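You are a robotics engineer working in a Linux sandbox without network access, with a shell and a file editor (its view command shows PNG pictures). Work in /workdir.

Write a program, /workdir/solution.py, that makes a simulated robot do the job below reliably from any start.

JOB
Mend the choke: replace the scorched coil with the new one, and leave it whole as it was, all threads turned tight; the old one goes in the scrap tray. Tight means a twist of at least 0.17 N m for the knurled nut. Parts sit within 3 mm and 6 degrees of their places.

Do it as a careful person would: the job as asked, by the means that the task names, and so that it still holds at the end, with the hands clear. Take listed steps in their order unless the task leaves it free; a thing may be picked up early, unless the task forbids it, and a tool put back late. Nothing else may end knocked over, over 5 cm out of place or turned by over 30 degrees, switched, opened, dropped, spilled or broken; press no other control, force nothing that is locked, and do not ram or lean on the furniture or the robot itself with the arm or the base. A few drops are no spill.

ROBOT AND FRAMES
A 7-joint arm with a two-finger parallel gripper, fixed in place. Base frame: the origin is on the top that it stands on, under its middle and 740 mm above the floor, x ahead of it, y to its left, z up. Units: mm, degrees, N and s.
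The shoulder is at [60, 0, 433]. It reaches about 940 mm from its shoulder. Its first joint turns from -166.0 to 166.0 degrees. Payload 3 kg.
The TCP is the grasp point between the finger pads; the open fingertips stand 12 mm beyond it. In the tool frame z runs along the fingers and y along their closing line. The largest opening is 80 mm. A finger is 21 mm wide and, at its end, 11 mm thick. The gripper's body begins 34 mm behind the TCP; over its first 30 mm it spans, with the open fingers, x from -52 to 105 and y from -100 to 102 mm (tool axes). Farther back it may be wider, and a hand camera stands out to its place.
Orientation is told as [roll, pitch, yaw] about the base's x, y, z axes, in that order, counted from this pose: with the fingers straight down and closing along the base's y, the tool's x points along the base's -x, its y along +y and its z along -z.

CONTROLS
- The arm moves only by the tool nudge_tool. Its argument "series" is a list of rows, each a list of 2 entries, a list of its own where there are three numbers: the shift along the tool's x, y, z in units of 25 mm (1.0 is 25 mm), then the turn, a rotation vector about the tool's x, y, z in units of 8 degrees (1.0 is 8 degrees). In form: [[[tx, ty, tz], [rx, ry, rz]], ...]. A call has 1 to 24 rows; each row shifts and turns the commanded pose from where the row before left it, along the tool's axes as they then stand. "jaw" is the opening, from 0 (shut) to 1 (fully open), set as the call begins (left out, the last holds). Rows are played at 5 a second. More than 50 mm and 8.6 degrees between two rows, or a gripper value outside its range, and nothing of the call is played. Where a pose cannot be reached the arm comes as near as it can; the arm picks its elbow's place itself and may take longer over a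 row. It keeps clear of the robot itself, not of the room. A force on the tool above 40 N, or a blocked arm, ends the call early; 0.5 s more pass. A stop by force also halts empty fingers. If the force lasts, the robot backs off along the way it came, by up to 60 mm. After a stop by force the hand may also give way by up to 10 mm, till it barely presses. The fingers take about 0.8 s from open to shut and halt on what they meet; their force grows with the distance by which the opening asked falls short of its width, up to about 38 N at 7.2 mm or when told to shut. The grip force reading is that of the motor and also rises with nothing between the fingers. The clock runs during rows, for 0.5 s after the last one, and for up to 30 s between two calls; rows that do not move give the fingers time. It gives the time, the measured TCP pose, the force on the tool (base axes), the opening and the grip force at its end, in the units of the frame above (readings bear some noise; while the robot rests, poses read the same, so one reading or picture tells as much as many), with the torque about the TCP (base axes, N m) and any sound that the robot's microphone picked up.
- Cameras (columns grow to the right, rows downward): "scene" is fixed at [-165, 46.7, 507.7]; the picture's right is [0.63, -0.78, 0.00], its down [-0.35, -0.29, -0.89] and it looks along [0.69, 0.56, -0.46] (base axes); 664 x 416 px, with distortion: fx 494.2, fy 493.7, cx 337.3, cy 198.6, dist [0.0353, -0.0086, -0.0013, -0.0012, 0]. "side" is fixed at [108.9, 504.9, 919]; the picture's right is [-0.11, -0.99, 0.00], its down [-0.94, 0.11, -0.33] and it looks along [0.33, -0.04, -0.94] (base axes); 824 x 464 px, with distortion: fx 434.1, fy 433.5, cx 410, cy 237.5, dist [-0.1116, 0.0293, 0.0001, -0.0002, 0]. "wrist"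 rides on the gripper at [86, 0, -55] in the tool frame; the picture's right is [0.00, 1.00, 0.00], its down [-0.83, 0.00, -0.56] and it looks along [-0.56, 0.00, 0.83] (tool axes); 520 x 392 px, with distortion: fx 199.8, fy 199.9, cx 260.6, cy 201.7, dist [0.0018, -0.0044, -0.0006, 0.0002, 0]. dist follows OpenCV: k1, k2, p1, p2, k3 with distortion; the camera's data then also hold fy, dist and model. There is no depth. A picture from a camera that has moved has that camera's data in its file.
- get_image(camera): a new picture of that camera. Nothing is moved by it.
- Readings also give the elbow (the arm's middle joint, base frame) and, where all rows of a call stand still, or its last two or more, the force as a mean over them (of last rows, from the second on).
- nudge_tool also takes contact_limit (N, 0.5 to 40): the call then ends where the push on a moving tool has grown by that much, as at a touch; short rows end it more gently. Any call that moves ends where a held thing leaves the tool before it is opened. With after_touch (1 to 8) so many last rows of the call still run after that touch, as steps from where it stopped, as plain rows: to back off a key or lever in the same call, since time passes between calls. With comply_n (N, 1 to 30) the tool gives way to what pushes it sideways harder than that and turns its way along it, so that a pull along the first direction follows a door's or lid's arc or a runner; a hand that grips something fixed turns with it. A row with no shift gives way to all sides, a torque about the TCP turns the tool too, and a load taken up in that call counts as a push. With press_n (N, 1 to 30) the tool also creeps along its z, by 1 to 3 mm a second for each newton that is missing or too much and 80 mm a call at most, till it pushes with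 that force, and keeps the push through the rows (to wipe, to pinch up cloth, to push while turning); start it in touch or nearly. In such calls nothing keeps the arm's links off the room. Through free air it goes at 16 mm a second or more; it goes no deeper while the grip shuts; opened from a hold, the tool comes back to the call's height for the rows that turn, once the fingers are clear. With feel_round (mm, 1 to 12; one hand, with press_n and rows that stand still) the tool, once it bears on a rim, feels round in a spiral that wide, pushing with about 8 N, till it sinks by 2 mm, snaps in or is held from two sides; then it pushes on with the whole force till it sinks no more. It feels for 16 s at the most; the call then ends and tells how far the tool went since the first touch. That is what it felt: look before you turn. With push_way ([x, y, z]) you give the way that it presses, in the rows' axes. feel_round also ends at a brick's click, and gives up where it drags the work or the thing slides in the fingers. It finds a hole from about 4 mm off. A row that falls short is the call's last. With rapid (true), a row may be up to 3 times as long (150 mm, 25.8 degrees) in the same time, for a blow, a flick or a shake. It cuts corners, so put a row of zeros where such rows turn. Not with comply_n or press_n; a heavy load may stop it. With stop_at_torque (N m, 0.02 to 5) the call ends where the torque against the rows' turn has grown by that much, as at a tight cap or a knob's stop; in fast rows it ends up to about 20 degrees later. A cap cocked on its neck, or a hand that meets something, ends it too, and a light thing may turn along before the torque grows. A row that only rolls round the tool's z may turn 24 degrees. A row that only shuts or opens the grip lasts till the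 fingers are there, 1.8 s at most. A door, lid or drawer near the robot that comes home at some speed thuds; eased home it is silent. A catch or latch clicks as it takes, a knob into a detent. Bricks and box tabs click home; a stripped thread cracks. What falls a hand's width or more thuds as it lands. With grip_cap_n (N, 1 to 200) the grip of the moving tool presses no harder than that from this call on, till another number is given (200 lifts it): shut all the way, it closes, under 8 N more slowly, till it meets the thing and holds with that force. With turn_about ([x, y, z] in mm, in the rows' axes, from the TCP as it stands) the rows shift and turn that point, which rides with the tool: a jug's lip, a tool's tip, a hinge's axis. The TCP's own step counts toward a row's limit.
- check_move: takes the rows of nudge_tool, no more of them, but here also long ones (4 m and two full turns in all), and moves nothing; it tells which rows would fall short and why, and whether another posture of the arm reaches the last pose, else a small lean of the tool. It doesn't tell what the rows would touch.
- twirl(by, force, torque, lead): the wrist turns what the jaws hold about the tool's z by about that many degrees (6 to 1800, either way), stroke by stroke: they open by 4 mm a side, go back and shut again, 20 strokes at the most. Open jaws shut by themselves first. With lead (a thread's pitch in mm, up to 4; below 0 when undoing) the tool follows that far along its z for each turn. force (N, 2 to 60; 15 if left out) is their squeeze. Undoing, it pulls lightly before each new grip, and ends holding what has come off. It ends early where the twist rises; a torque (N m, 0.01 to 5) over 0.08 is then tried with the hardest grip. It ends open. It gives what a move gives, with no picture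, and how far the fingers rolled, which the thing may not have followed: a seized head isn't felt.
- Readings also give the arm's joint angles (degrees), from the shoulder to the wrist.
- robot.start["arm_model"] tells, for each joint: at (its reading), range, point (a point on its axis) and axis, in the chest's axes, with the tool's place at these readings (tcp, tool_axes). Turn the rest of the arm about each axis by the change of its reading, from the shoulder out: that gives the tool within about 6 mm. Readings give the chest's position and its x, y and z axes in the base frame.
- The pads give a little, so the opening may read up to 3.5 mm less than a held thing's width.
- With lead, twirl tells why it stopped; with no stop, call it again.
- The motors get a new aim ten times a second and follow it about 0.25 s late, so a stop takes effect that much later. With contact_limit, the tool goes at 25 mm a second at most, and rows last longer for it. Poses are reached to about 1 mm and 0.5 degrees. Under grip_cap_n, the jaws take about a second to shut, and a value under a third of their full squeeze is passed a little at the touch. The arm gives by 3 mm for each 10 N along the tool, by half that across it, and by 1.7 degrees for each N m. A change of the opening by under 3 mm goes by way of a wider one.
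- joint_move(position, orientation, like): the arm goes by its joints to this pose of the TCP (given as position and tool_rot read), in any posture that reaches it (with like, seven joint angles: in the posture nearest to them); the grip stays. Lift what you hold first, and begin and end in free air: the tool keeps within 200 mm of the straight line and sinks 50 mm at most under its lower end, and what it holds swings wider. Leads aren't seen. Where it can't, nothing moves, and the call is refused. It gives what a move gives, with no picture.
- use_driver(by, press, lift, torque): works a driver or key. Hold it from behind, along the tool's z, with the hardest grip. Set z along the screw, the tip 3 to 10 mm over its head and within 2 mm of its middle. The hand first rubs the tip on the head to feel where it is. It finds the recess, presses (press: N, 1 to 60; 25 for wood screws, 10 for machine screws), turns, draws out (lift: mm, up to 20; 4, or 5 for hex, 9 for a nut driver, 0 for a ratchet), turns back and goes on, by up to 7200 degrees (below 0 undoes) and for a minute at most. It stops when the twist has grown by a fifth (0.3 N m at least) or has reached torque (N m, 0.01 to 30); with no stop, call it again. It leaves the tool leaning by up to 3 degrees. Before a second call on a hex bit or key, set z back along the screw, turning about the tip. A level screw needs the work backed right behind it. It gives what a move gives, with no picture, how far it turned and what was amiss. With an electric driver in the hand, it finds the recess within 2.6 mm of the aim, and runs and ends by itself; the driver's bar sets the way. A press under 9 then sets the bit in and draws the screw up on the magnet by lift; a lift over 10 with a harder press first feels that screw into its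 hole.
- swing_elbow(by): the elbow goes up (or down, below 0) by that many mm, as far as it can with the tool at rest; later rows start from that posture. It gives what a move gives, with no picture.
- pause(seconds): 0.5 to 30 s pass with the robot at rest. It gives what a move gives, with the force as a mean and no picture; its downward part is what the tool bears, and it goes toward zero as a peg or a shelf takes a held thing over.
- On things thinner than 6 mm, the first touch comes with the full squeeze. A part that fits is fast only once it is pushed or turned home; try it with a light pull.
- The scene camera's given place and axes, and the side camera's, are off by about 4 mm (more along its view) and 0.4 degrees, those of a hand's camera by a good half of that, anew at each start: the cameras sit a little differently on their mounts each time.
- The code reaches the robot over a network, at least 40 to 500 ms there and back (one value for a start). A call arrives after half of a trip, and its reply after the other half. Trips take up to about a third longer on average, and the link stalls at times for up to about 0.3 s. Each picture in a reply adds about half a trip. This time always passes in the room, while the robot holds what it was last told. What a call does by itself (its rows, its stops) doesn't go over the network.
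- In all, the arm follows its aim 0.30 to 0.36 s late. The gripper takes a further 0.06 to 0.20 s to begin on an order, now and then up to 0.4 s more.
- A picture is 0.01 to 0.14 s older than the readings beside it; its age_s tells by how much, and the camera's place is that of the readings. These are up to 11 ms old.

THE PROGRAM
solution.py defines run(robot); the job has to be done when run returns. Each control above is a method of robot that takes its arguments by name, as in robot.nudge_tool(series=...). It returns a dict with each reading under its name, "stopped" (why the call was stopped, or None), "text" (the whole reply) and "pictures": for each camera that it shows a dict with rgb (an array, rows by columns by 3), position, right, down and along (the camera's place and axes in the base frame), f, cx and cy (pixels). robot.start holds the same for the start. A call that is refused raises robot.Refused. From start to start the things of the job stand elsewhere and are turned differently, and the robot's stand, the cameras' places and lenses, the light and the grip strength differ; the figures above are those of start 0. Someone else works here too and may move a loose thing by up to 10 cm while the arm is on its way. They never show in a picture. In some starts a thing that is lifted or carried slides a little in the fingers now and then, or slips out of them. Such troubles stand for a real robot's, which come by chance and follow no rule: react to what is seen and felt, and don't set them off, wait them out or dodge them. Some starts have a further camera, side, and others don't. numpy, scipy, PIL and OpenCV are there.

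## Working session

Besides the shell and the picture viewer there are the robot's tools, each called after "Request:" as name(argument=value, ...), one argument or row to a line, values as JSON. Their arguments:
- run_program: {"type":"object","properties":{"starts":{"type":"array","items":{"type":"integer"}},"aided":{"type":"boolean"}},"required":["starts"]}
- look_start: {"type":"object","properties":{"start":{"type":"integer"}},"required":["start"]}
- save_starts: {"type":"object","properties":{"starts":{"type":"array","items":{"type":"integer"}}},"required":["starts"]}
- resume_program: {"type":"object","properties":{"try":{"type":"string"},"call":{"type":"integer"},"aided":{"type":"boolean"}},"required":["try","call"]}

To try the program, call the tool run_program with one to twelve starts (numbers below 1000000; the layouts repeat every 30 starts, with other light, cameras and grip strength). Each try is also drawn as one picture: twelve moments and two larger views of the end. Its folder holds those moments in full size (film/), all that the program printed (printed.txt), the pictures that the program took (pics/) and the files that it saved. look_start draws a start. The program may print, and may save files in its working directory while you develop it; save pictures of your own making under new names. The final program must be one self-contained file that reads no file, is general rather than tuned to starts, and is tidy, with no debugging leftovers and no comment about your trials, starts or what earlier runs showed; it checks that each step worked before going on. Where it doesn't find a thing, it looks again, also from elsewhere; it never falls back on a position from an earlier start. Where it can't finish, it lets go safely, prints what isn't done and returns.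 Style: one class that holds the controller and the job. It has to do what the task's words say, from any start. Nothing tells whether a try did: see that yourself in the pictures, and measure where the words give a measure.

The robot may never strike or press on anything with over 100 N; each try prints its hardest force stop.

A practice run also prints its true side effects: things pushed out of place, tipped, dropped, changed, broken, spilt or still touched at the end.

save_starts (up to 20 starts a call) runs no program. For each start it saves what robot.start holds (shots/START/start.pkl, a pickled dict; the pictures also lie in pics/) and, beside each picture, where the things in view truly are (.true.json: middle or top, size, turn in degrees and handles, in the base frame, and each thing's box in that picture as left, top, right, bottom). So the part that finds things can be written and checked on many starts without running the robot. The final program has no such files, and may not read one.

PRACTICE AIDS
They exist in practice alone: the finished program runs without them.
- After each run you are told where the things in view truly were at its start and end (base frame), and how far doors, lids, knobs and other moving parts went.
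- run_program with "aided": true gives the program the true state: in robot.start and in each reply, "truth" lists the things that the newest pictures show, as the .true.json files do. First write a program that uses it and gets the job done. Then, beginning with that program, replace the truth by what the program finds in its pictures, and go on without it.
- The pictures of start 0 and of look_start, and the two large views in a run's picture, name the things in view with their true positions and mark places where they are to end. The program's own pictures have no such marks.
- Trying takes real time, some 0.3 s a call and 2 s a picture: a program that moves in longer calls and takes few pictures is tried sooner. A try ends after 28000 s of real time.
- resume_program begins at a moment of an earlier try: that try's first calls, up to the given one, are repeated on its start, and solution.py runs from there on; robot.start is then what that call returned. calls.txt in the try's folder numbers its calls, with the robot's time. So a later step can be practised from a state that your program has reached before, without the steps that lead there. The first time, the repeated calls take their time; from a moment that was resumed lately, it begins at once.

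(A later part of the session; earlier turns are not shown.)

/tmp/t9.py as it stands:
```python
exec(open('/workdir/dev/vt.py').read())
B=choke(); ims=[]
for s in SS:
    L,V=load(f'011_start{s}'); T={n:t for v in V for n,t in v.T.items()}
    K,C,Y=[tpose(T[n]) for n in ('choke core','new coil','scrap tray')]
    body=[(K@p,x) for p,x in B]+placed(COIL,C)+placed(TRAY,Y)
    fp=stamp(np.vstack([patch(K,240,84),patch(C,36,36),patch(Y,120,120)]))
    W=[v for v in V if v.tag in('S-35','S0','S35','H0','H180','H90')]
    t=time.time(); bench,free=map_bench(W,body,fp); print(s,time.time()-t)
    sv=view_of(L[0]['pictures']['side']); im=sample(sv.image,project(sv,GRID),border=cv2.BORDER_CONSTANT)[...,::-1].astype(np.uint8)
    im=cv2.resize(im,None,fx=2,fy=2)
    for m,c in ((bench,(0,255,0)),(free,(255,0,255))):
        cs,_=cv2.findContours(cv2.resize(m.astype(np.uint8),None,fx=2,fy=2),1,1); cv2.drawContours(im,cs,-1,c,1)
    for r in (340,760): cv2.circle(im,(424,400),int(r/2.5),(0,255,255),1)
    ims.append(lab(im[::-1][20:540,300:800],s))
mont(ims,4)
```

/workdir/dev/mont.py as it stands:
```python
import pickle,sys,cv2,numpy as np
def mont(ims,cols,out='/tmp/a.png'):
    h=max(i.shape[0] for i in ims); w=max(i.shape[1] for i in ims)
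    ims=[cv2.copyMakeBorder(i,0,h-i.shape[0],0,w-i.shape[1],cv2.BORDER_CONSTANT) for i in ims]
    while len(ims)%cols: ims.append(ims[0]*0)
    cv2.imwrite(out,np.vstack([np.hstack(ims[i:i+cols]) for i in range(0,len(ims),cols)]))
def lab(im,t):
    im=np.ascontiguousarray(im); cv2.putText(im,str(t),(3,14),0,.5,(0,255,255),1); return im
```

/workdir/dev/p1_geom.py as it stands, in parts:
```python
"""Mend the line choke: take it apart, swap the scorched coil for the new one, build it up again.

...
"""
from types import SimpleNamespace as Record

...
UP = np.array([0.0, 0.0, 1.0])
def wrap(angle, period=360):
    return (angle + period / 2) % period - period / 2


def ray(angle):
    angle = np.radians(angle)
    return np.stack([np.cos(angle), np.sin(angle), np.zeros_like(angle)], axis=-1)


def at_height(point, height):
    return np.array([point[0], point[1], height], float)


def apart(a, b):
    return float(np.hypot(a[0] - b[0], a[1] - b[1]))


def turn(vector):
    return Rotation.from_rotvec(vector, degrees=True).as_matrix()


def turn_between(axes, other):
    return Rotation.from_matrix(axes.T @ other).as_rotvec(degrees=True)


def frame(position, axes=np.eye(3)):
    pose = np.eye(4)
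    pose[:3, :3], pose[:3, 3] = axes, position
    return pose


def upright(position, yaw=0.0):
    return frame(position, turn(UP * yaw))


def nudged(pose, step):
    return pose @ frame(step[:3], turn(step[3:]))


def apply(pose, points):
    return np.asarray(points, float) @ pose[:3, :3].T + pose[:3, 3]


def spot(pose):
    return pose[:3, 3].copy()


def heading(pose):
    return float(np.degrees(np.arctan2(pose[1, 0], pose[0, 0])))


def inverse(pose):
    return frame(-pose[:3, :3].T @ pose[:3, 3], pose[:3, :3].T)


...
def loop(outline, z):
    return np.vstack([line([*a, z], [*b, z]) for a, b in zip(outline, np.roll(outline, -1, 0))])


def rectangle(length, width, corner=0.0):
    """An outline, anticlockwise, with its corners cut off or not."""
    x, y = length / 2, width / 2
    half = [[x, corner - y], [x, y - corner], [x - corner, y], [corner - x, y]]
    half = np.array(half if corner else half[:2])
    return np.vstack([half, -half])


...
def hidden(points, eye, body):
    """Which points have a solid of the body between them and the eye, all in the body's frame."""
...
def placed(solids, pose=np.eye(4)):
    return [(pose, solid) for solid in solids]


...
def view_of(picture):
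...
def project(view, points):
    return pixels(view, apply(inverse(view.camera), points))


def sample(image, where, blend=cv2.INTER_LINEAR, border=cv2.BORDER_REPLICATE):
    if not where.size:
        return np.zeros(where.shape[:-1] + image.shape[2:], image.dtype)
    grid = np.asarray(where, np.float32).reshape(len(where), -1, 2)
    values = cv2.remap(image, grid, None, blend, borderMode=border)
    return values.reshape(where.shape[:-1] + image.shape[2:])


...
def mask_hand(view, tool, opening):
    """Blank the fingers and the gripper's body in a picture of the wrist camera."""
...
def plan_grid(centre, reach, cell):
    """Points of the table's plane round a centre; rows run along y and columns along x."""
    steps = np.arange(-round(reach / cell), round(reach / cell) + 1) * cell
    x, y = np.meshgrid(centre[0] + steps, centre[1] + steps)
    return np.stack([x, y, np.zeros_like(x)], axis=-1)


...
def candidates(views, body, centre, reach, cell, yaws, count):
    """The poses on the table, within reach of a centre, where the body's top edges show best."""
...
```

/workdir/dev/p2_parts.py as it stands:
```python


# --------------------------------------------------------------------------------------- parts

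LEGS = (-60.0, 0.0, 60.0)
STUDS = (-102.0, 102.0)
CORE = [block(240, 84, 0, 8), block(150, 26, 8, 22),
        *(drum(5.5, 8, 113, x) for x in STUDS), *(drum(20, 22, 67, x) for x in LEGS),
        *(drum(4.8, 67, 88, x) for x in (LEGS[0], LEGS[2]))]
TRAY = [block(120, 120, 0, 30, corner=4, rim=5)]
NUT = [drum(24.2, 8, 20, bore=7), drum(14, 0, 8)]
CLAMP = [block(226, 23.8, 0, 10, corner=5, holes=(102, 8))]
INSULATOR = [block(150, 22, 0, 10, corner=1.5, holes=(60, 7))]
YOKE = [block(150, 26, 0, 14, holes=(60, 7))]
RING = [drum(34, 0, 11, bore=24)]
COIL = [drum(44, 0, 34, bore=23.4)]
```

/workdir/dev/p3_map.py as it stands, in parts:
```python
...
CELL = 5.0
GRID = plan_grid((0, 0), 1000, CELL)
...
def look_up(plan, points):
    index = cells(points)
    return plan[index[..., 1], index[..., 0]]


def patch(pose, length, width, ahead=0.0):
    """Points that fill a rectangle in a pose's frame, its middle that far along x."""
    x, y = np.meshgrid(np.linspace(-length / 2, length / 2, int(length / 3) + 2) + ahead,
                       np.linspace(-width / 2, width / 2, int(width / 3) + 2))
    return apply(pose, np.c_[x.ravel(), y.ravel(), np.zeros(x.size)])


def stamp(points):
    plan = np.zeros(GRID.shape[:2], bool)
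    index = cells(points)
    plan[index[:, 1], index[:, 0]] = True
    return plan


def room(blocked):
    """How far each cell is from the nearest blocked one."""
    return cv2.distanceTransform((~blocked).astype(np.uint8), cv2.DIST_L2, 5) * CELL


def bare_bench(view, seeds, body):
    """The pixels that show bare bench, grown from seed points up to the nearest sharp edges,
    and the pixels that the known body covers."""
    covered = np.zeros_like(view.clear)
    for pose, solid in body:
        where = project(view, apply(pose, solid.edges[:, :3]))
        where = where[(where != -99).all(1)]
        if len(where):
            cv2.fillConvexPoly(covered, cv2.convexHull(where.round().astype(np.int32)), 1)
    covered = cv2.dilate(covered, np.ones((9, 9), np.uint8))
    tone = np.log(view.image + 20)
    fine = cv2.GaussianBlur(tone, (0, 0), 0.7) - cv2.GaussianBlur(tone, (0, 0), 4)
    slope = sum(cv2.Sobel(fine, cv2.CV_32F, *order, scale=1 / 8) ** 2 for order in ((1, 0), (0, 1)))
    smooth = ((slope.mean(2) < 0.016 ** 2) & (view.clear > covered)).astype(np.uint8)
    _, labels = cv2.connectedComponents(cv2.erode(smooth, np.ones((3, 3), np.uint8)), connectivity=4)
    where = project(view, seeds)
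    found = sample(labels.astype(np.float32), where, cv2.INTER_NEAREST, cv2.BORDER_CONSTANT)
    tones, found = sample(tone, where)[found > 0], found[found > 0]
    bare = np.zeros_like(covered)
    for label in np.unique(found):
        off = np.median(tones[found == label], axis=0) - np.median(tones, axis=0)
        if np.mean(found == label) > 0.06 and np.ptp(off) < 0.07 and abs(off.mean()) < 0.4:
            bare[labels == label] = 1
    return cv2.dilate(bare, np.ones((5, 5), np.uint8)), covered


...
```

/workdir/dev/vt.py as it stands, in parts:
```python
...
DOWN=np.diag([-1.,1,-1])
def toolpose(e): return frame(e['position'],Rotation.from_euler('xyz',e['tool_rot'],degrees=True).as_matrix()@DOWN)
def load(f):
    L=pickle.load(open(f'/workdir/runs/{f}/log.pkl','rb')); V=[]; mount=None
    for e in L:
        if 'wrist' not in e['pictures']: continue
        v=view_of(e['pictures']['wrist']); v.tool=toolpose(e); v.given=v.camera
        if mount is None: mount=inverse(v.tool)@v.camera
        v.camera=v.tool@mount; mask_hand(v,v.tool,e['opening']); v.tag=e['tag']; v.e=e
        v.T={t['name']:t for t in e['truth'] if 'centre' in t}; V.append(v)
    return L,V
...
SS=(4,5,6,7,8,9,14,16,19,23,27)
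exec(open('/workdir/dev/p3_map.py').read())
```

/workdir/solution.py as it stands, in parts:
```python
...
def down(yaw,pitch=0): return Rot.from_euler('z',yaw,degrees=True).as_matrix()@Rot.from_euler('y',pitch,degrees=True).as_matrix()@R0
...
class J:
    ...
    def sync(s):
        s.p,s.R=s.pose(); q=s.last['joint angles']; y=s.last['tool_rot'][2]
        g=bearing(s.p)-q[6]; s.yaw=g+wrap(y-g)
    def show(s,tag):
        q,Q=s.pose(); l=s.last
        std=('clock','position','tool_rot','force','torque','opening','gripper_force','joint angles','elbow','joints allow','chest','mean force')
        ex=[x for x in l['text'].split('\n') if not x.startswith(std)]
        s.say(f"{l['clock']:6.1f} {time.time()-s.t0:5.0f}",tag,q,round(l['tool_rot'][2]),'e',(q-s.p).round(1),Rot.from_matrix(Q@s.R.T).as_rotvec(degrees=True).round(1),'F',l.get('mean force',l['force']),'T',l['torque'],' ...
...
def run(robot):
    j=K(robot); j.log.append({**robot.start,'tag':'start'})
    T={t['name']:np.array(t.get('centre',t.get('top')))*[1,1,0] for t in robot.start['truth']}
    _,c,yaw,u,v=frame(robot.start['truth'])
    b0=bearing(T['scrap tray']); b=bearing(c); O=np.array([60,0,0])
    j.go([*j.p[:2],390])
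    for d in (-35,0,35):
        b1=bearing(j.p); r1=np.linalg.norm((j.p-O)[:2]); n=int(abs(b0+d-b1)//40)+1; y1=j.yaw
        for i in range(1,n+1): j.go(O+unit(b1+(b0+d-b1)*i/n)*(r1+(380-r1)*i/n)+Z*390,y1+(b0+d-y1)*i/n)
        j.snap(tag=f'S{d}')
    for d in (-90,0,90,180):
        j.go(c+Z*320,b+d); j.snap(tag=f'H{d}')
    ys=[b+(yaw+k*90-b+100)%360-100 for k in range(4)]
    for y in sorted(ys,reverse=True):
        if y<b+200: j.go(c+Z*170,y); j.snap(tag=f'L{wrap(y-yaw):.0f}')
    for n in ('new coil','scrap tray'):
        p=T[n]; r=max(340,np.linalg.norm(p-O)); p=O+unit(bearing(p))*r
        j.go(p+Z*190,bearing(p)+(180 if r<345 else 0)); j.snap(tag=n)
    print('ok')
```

View /tmp/a.png

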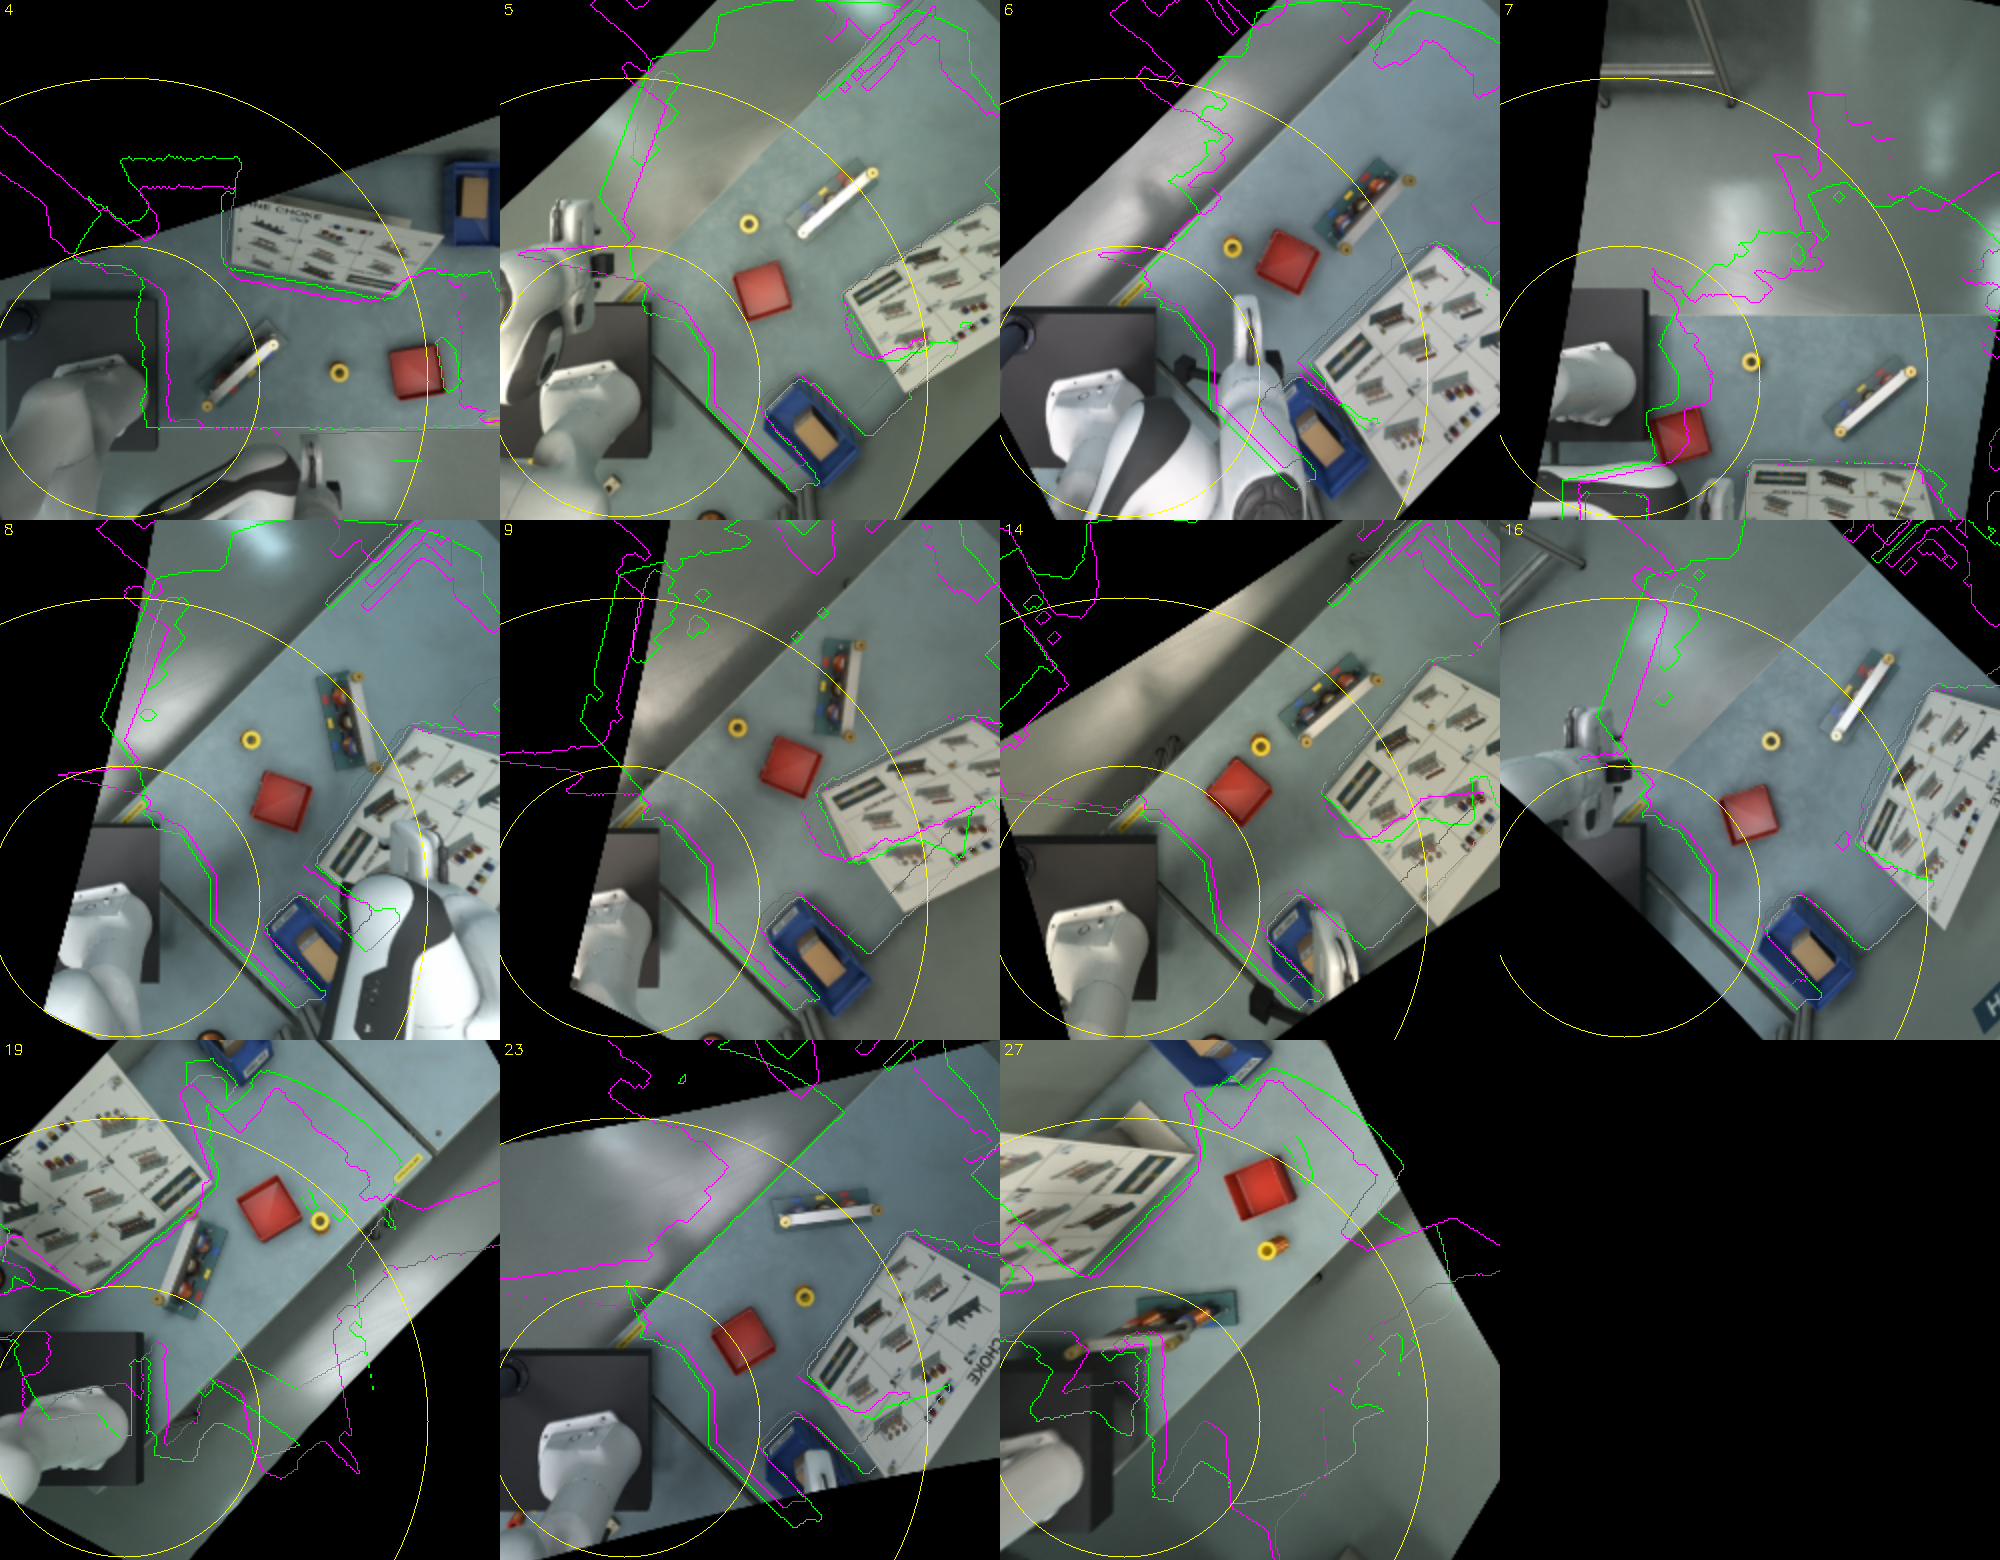

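```bash
cd /workdir; python3 - <<'E'
s=open('dev/p3_map.py').read()
s=s[:s.index('def bare_bench')]+'''def closed(plan, gap):
    return room(room(plan) > gap) > gap


def ground_in(view, seeds, body):
    """Three masks of a picture: bare bench or floor (wide smooth areas of about the seed points'
    colour), what the known body covers, and sharp edges."""
    covered = np.zeros_like(view.clear)
    for pose, solid in body:
        where = project(view, apply(pose, solid.edges[:, :3]))
        where = where[(where != -99).all(1)]
        if len(where):
            cv2.fillConvexPoly(covered, cv2.convexHull(where.round().astype(np.int32)), 1)
    covered = cv2.dilate(covered, np.ones((9, 9), np.uint8))
    tone = np.log(view.image + 20)
    fine = cv2.GaussianBlur(tone, (0, 0), 0.7) - cv2.GaussianBlur(tone, (0, 0), 4)
    slope = sum(cv2.Sobel(fine, cv2.CV_32F, *order, scale=1 / 8) ** 2 for order in ((1, 0), (0, 1)))
    slope = np.sqrt(slope.mean(2))
    smooth = cv2.erode(((slope < 0.016) & (view.clear > covered)).astype(np.uint8), np.ones((3, 3)))
    _, labels, stats, _ = cv2.connectedComponentsWithStats(smooth, connectivity=4)
    where = project(view, seeds)
    tones = sample(tone, where)[sample(smooth, where, cv2.INTER_NEAREST, cv2.BORDER_CONSTANT) > 0]
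    if len(tones) < 20:
        return None
    bare = np.zeros_like(covered)
    for label in 1 + np.flatnonzero(stats[1:, cv2.CC_STAT_AREA] > 800):
        off = np.median(tone[labels == label], axis=0) - np.median(tones, axis=0)
        if np.ptp(off) < 0.16 and -0.45 < off.mean() < 0.3:
            bare[labels == label] = 1
    return cv2.dilate(bare, np.ones((5, 5))), covered, (slope > 0.011).astype(np.uint8)


def inside_rim(rim, inside):
    """The cells on the same side as a point of each long straight line in the rim."""
    result = None
    for _ in range(3):
        lines = cv2.HoughLines(rim.astype(np.uint8), 1, np.pi / 720, 45)
        if lines is None:
            break
        reach, angle = lines[0, 0]
        side = (GRID - GRID[0, 0]) @ ray(np.degrees(angle)) - reach * CELL
        side *= np.sign(look_up(side, inside))
        rim = rim & (np.abs(side) > 4 * CELL)
        result = side > 0 if result is None else result & (side > 0)
    return result


def map_bench(views, body, footprint, inside):
    """Where the bench can take a part, and where nothing but the known body stands up from it.
    A place in the air is free if a picture shows bare ground, or that body, behind it."""
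    distance = room(footprint)
    seeds = GRID[(distance > 10) & (distance < 30)]
    counts = np.zeros(GRID.shape[:2] + (3,))
    through = {40: np.zeros(GRID.shape[:2], bool), 85: np.zeros(GRID.shape[:2], bool)}
    for view in views:
        masks = ground_in(view, seeds, body)
        if masks is None:
            continue
        bare, covered, sharp = masks
        open_to_view = view.clear > covered
        shown = np.dstack([bare, sharp & open_to_view, open_to_view])
        eye = spot(view.camera)
        steep = np.linalg.norm(GRID - at_height(eye, 0), axis=2, keepdims=True) < 1.5 * eye[2]
        counts += steep * sample(shown, project(view, GRID), cv2.INTER_NEAREST, cv2.BORDER_CONSTANT)
        for height, free in through.items():
            where = project(view, GRID + UP * height)
            free |= sample(bare | covered, where, cv2.INTER_NEAREST, cv2.BORDER_CONSTANT) > 0
    bare, sharp = (counts[..., i] / np.maximum(counts[..., 2], 1) for i in (0, 1))
    bench = closed((bare > 0.45) | (distance < 18), 10)
    within = inside_rim((sharp > 0.55) & (cv2.blur(sharp, (9, 9)) < 0.4), inside)
    bench &= distance < 70 if within is None else within
    return bench, closed(through[40] & through[85], 10)
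'''
open('dev/p3_map.py','w').write(s)
E
sed -i 's/map_bench(W,body,fp)/map_bench(W,body,fp,spot(K))/' /tmp/t9.py; python3 /tmp/t9.py >/dev/null
```

```text
(no output)
```

View /tmp/a.png

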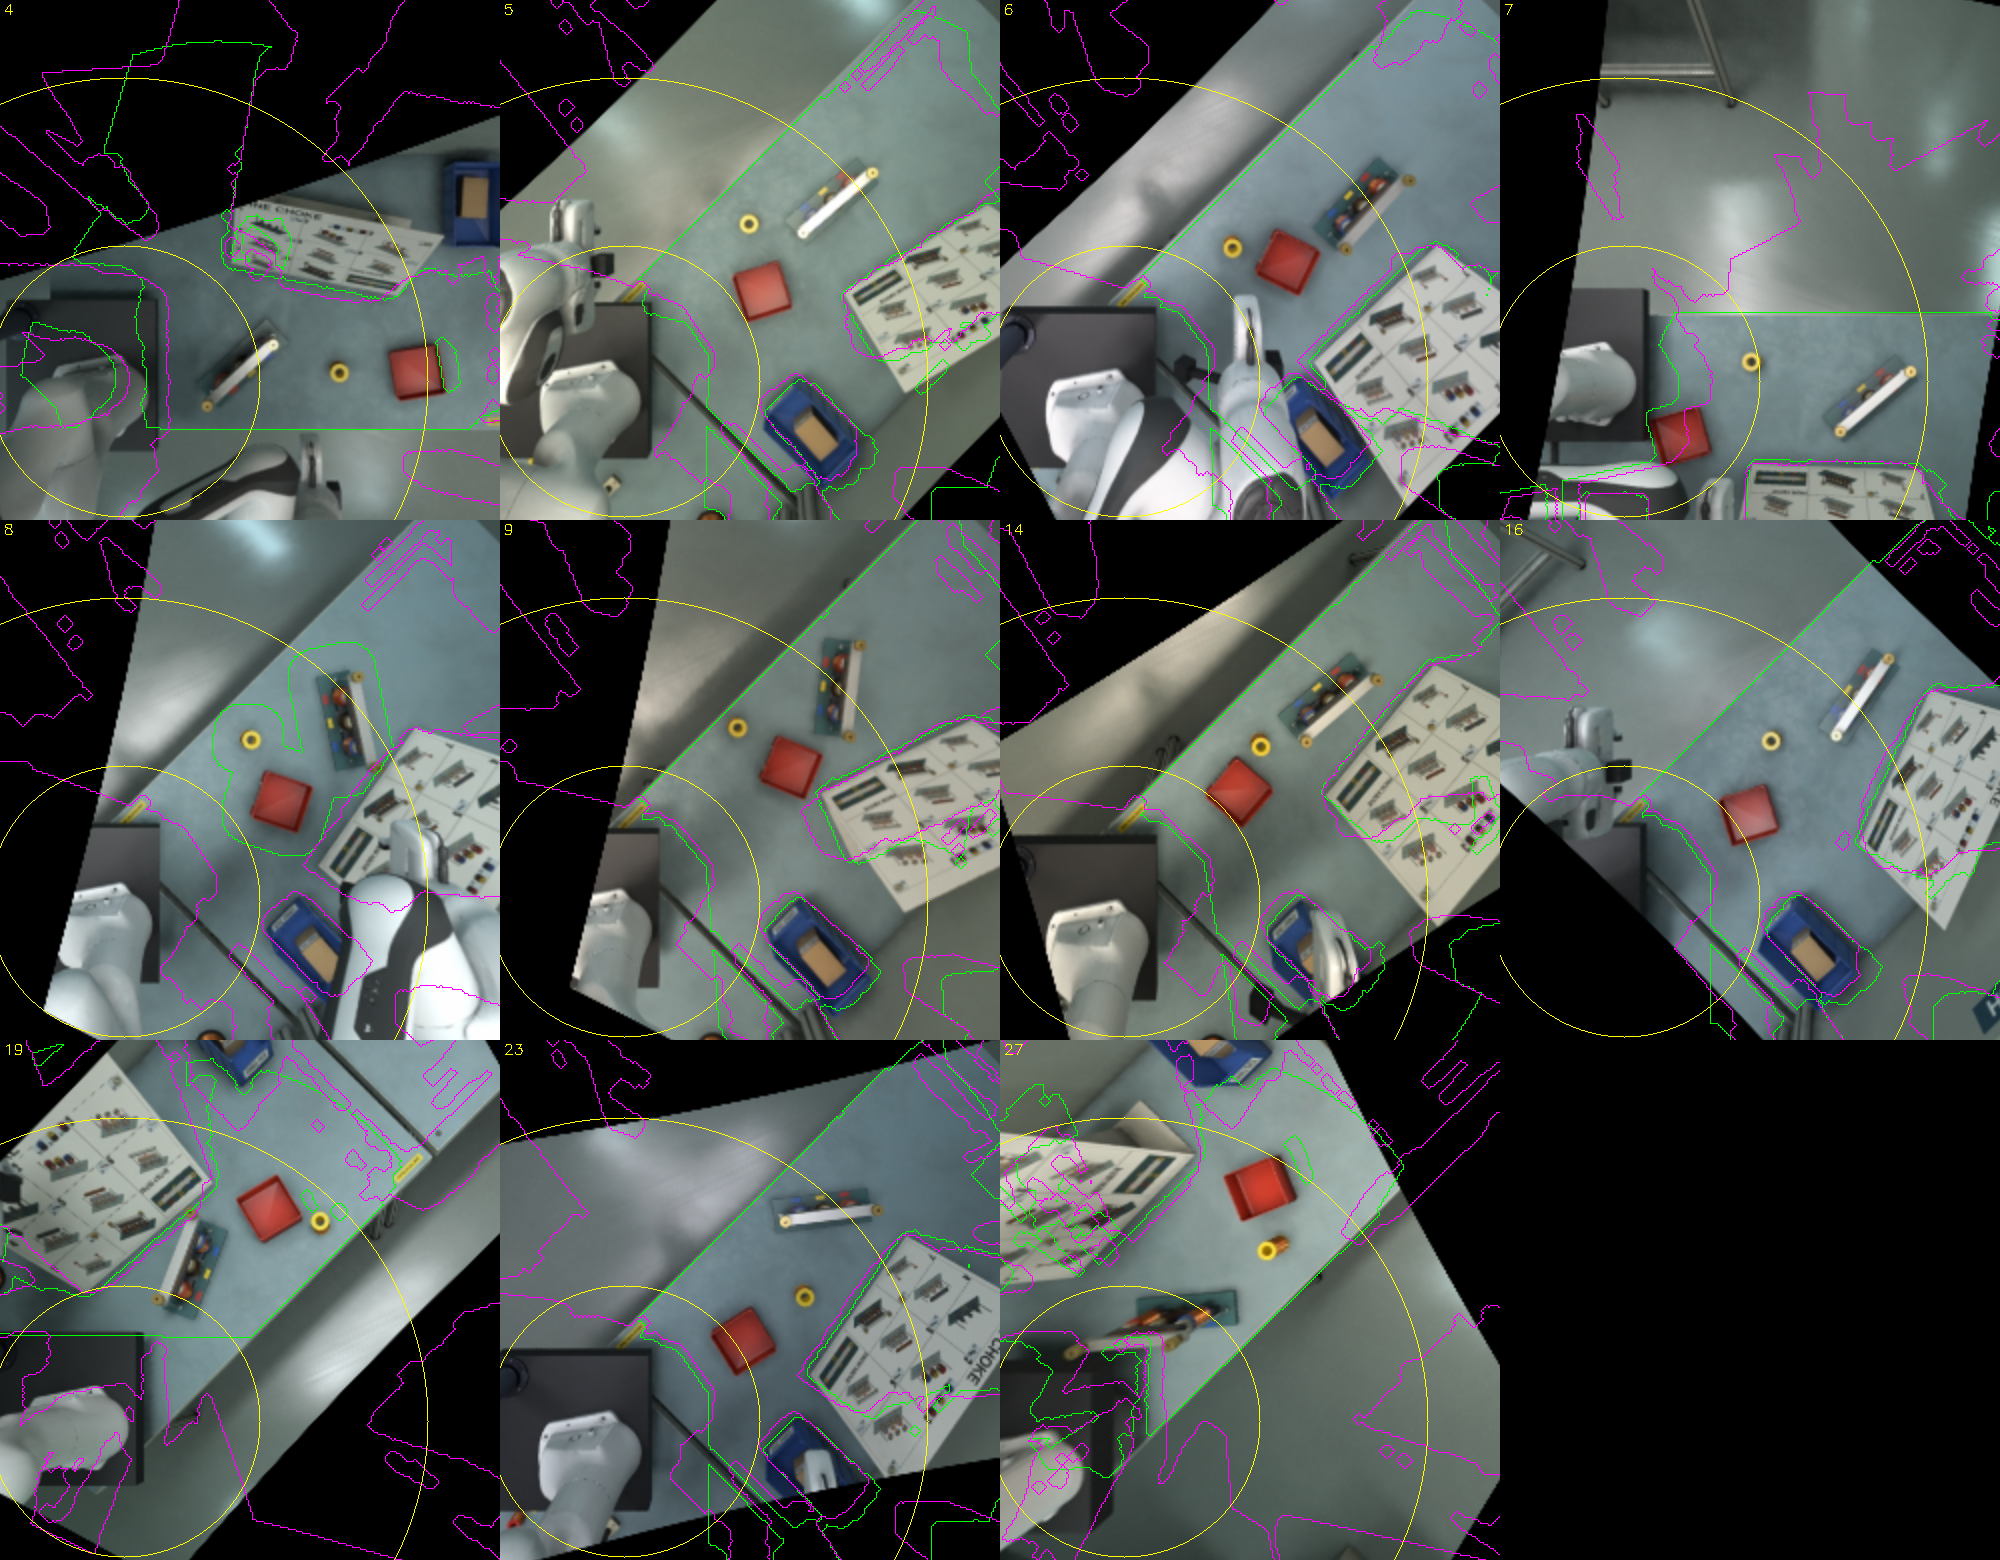

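```bash
cd /workdir; python3 - <<'E'
s=open('dev/p3_map.py').read()
s=s.replace('''    bare = np.zeros_like(covered)
    for label in 1 + np.flatnonzero(stats[1:, cv2.CC_STAT_AREA] > 800):
        off = np.median(tone[labels == label], axis=0) - np.median(tones, axis=0)
        if np.ptp(off) < 0.16 and -0.45 < off.mean() < 0.3:
            bare[labels == label] = 1
''','''    bare, off = np.zeros_like(covered), tone - np.median(tones, axis=0)
    for label in 1 + np.flatnonzero(stats[1:, cv2.CC_STAT_AREA] > 800):
        typical = np.median(off[labels == label], axis=0)
        if np.ptp(typical) < 0.16 and -0.4 < typical.mean() < 0.32 - 2 * np.ptp(typical):
            bare[labels == label] = 1
    bare[off.mean(2) < -0.55] = 0
''')
s=s.replace("(sharp > 0.55) & (cv2.blur(sharp, (9, 9)) < 0.4)","(sharp > 0.55) & (cv2.blur(sharp, (13, 13)) < 0.42) & bench")
s=s.replace("    return bench, closed(","    labels = cv2.connectedComponents(bench.astype(np.uint8), connectivity=4)[1]\n    return labels == look_up(labels, inside), closed(")
open('dev/p3_map.py','w').write(s)
E
python3 /tmp/t9.py >/dev/null; python3 -c "
import cv2; cv2.imwrite('/tmp/a.png',cv2.resize(cv2.imread('/tmp/a.png'),None,fx=.75,fy=.75,interpolation=cv2.INTER_AREA))"
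```

```text
(no output)
```

View /tmp/a.png

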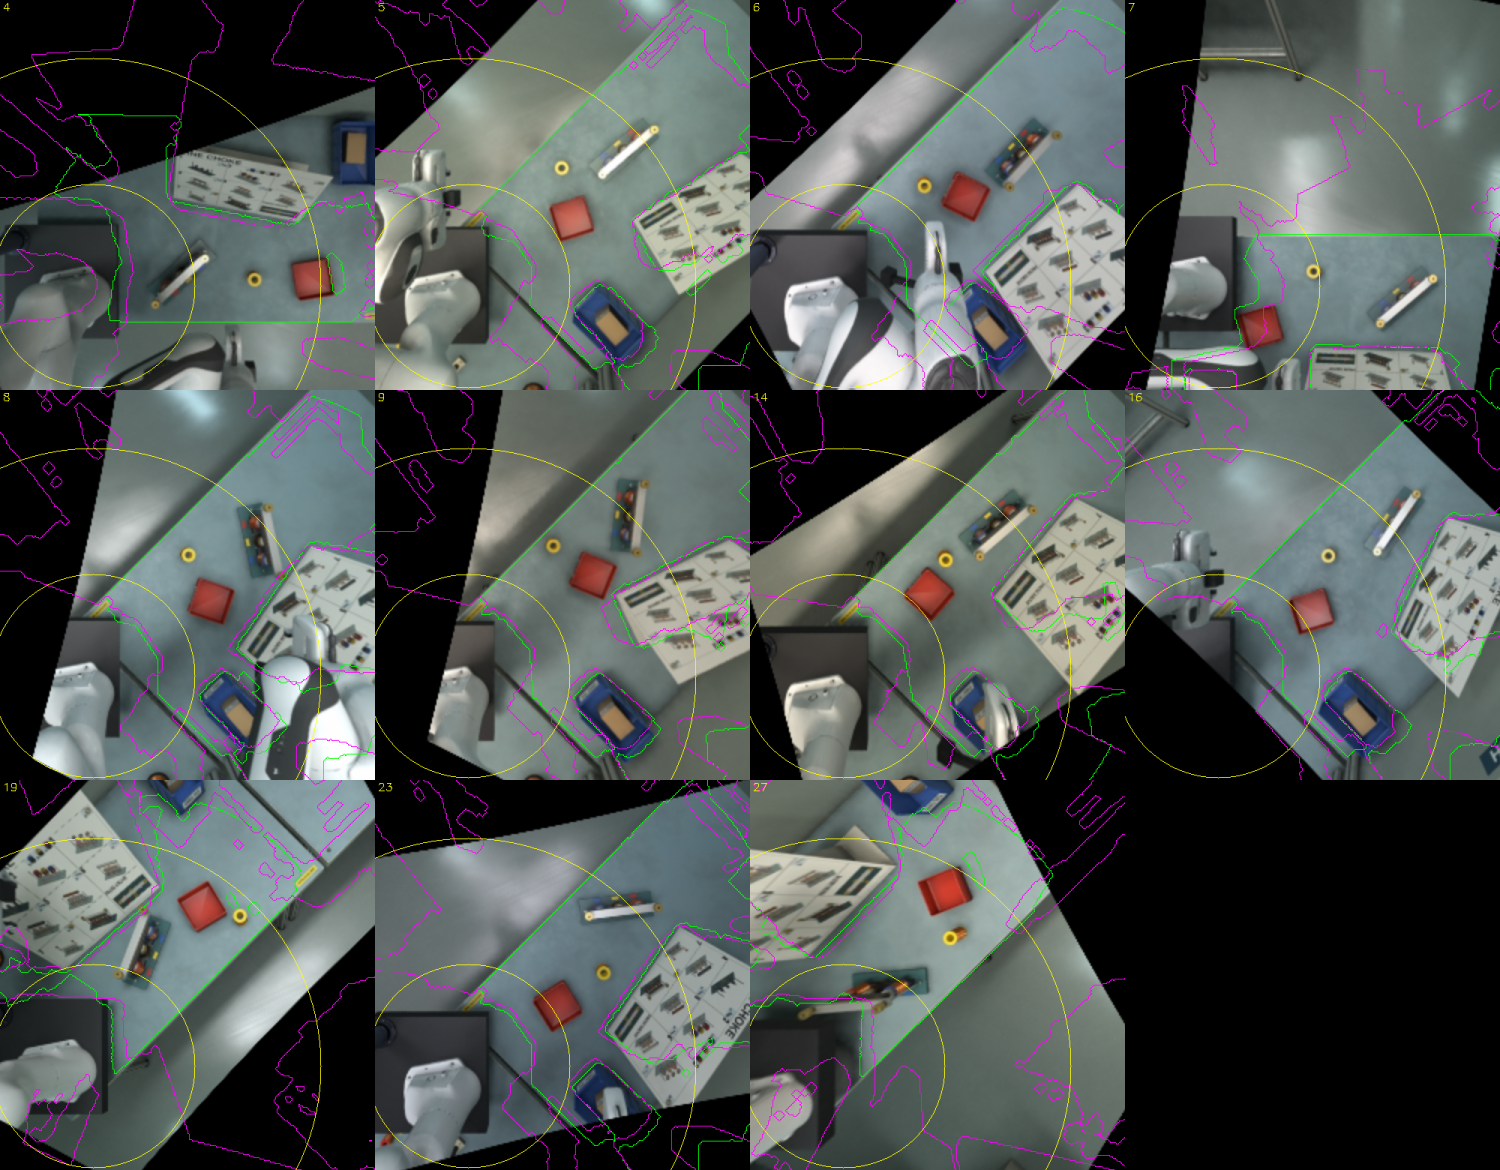

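```bash
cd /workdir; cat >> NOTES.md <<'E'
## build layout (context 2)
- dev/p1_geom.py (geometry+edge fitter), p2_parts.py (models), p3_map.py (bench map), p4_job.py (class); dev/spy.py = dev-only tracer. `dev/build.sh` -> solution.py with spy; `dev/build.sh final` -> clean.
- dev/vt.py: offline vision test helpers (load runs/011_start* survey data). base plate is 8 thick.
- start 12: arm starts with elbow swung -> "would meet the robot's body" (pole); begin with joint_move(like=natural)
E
cat >> dev/p2_parts.py <<'E'


def part(name, solids, size, grip, seat, entry, tint):
    """size is length, width and height, grip the TCP's height over the foot, seat the foot's x
    and z in the choke, entry the foot's height as the holes meet their posts, and tint a test of
    the top's red, green and blue.  place is "seat", "bench", "hand", "tray" or "lost"."""
    length, width, height = size
    across = np.linspace(-0.3, 0.3, 15) * length * (length != width)
    face = np.c_[across, np.zeros(15), np.full(15, height)]
    if length == width:
        face += ray(np.arange(15) * 24) * 0.42 * width
    return Record(name=name, solids=solids, length=length, width=width, height=height, grip=grip,
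                  round=length == width, seat=np.array([seat[0], 0.0, seat[1]]), entry=entry,
                  tint=tint, face=face, place="seat", pose=None, park=None, facing=None)


def nut_on(stud):
    return part("knurled nut", NUT, (24.2, 24.2, 20), 15.5, (stud, 101), 113,
                lambda r, g, b: r > 1.05 * b or r > 225)


def coil_on(leg, name):
    return part(name, COIL, (44, 44, 34), 36, (leg, 22), 67, lambda r, g, b: r > 1.2 * b)


def ring_on(leg):
    return part("spacer ring", RING, (34, 34, 11), 13.5, (leg, 56), 67, lambda r, g, b: r < 1.4 * b)


def bars():
    """From the top down."""
    return [
        part("clamp bar", CLAMP, (226, 24, 10), 13.5, (0, 91), 113, lambda r, g, b: r < 1.3 * b),
        part("insulating bar", INSULATOR, (150, 22, 10), 13.5, (0, 81), 88,
             lambda r, g, b: r > 1.12 * g),
        part("iron yoke", YOKE, (150, 26, 14), 14, (0, 67), 88, lambda r, g, b: r < 1.12 * g),
    ]


def scrap_tray():
    return part("scrap tray", TRAY, (120, 120.1, 30), 0, (0, 0), 0, lambda r, g, b: r > 1.25 * g)
E
cat > dev/p4_job.py <<'E'


# ----------------------------------------------------------------------------------------- arm

SHOULDER = np.array([60.0, 0.0, 433.0])
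FINGERS_DOWN = np.diag([-1.0, 1.0, -1.0])
ROLL_RANGE = (-98, 202)       # the wrist's range of yaw, counted from the hand's bearing
NUT_REACH = (310, 780)        # radii at which the hand can turn a nut with the fingers down
OVER_CHOKE = 128              # what passes over the choke keeps above this
OVER_ALL = 330                # a height of the TCP that clears everything on the bench
THREAD = 6.0                  # turns, of 1 mm each, from a stud's first thread to the nut's seat
TIGHT = 0.28

Setback = InterruptedError    # an attempt went wrong; look again and retry


def bearing(point):
    point = np.asarray(point)
    return np.degrees(np.arctan2(point[..., 1], point[..., 0] - SHOULDER[0]))


def radius(point):
    point = np.asarray(point)
    return np.hypot(point[..., 0] - SHOULDER[0], point[..., 1])


def around(distance, direction, height):
    return at_height(SHOULDER + ray(direction) * distance, height)


def hand_pose(point, yaw):
    """The fingers point straight down, unless the arm needs them to lean to get there."""
    leans = np.radians(np.arange(-45, 45.1, 0.5))
    wrist = np.hypot(radius(point) + 207 * np.sin(leans) - 88 * np.cos(leans),
                     point[2] - SHOULDER[2] + 207 * np.cos(leans) + 88 * np.sin(leans))
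    lean = leans[np.argmin(np.abs(leans) + np.abs(wrist - wrist.clip(225, 710)))]
    return frame(point, turn(ray(bearing(point) + 90) * np.degrees(lean)) @ turn(UP * yaw) @ FINGERS_DOWN)


def within_roll(point, yaw):
    """This yaw as the wrist counts it at that point, or None where it is out of its range."""
    low, high = bearing(point) + np.array(ROLL_RANGE)
    yaw = low + (yaw - low) % 360
    return float(yaw) if yaw <= high else None


class ChokeRepair:
    """The controller and the job."""

    def __init__(self, robot):
        self.robot, self.reading = robot, robot.start
        self.aim, self.doubt = self.tool(), 0.1
        self.mount = inverse(self.tool()) @ view_of(robot.start["pictures"]["wrist"]).camera
        self.views = []
        self.choke = self.home = self.bench = self.free = None
        self.held = self.in_hand = None
        self.nuts = [nut_on(x) for x in STUDS]
        self.bars = bars()
        self.rings = [ring_on(x) for x in LEGS]
        self.coils = [coil_on(x, "coil") for x in LEGS]
        self.new_coil, self.tray = coil_on(0, "new coil"), scrap_tray()
        self.new_coil.place = self.tray.place = "lost"
        self.parts = [*self.nuts, *self.bars, *self.rings, *self.coils, self.new_coil, self.tray]

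    # ---------------------------------------------------------------------------------- moving

    def tool(self):
        axes = Rotation.from_euler("xyz", self.reading["tool_rot"], degrees=True).as_matrix()
        return frame(self.reading["position"], axes @ FINGERS_DOWN)

    def yaw(self):
        """The commanded yaw, counted without jumps over the wrist's whole range."""
        rough = bearing(self.reading["position"]) - self.reading["joint angles"][6]
        return float(rough + wrap(heading(self.aim) + 180 - rough))

    def pull(self):
        """The upward force on the tool."""
        return self.reading.get("mean force", self.reading["force"])[2]

    def play(self, poses, **options):
        """Take the commanded pose through these poses; False if the arm stopped before the end."""
        for first in range(0, len(poses), 24):
            batch = poses[first:first + 24]
            steps = [inverse(a) @ b for a, b in zip([self.aim, *batch], batch)]
            rows = [[(spot(step) / 25).round(5).tolist(),
                     (turn_between(np.eye(3), step[:3, :3]) / 8).round(5).tolist()] for step in steps]
            self.reading = self.robot.nudge_tool(series=rows, **options)
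            short = re.search(r"out of reach\D*(\d+)", self.reading["text"])
            if self.reading["stopped"] or "press_n" in options:
                self.aim, self.doubt = self.tool(), 4.0
            elif short:
                self.aim, self.doubt = batch[int(short.group(1)) - 1], 4.0
            else:
                self.aim = batch[-1]
                self.doubt += 0.3 * (sum(np.linalg.norm(spot(step)) for step in steps) / 300) ** 2
            self.check_hold()
            if self.reading["stopped"] or short:
                return False
        return True

    def correct_aim(self):
        """Rows are relative, so the commanded pose is reckoned; in free air, draw that reckoning
        toward the measured pose."""
        gain = self.doubt / (self.doubt + 1)
        error = inverse(self.aim) @ self.tool()
        self.aim = nudged(self.aim, gain * np.r_[spot(error), turn_between(np.eye(3), error[:3, :3])])
        self.doubt *= 1 - gain

    def route(self, start, start_yaw, point, yaw, step):
        """Poses in a straight line, close enough together to be rows."""
        count = max(1, int(np.ceil(np.linalg.norm(point - spot(start)) / step)))
        while True:
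            shares = np.arange(1, count + 1) / count
            poses = [hand_pose(spot(start) + share * (point - spot(start)),
                               start_yaw + share * (yaw - start_yaw)) for share in shares]
            pairs = zip([start, *poses], poses)
            worst = max(np.linalg.norm(turn_between(a[:3, :3], b[:3, :3])) for a, b in pairs)
            if worst < 8.4:
                return poses
            if count > 200:
                raise Setback("the hand is askew")
            count = max(count + 1, int(count * worst / 8.4))

    def move(self, point, yaw=None, step=45, **options):
        yaw = self.yaw() if yaw is None else yaw
        return self.play(self.route(self.aim, self.yaw(), np.asarray(point, float), yaw, step), **options)

    def glide(self, point, yaw=None, step=45, **options):
        """A move through free air."""
        if not self.move(point, yaw, step, **options):
            raise Setback("the arm was stopped on its way")
        self.correct_aim()

    def rise(self, height, **options):
        if spot(self.aim)[2] < height - 1:
            self.glide(at_height(spot(self.aim), height), step=30 if self.held else 45, **options)

    def roll(self, by, lead=0.0, **options):
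        """Turn about the fingers (anticlockwise from above), once they have opened or shut;
        lead is a rise at the end."""
        count = int(np.ceil(abs(by) / 23.9))
        poses = [nudged(self.aim, [0, 0, 0, 0, 0, -by * (i + 1) / count]) for i in range(count)]
        poses = [self.aim] * ("jaw" in options) + poses
        return self.play(poses + [nudged(poses[-1], [0, 0, -lead, 0, 0, 0])] * bool(lead), **options)

    def set_jaw(self, opening):
        self.play([self.aim] * 2, jaw=opening / 80)

    def lower(self, point, careful, force=3.0, fine=2.0):
        """Go down to a point, the last stretch slowly; True if something was touched."""
        yaw, brink = self.yaw(), point + UP * careful
        poses = [self.aim]
        if spot(self.aim)[2] > brink[2] + 1:
            poses += self.route(self.aim, yaw, brink, yaw, 5)
        poses += self.route(poses[-1], yaw, point, yaw, fine)
        return not self.play(poses[1:], contact_limit=force)

    def swing(self, point, yaw):
        """Go by the joints, high over the bench, into a posture with the elbow upright."""
        pose = hand_pose(point, yaw)
        angles = Rotation.from_matrix(pose[:3, :3] @ FINGERS_DOWN).as_euler("xyz", degrees=True)
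        towards = float(bearing(point))
        self.reading = self.robot.joint_move(position=point.tolist(), orientation=angles.tolist(),
                                             like=[towards, -15, 0, 145, 0, 50, towards - yaw])
        self.aim, self.doubt = self.tool(), 1.0

    def travel(self, point, yaw, **options):
        """Up, across and down to a point in free air."""
        here = spot(self.aim)
        if apart(here, point) > 15 or abs(yaw - self.yaw()) > 10:
            height = max(OVER_CHOKE + (self.held.grip if self.held else 17), point[2])
            if self.free is not None:
                way = look_up(room(~self.free), np.linspace(here, point, 30))
                if way.min() < min(way[0], way[-1], 100) - 25:
                    height = max(height, OVER_ALL)
            self.rise(height)
            if not self.held and abs(yaw - self.yaw()) > 45:
                low, high = bearing(here) + np.array(ROLL_RANGE)
                self.roll(np.clip(yaw, low, high) - self.yaw())
            self.glide(at_height(point, height), yaw, step=35 if self.held else 45, **options)
            if height - point[2] < 1:
                return
        self.glide(point, yaw, step=30, **options)

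    def nearest_yaw(self, point, yaws):
        yaws = [yaw for yaw in (within_roll(point, yaw) for yaw in yaws) if yaw is not None]
        return min(yaws, key=lambda yaw: abs(yaw - self.yaw()))

    def check_hold(self):
        part = self.held
        if part and self.reading["opening"] < part.width - 6:
            part.pose = upright(at_height(spot(self.tool()), 0), heading(self.tool()))
            part.place, self.held = "lost", None
            raise Setback(f"the {part.name} slipped out of the fingers")

    # ---------------------------------------------------------------------------------- seeing

    def look(self):
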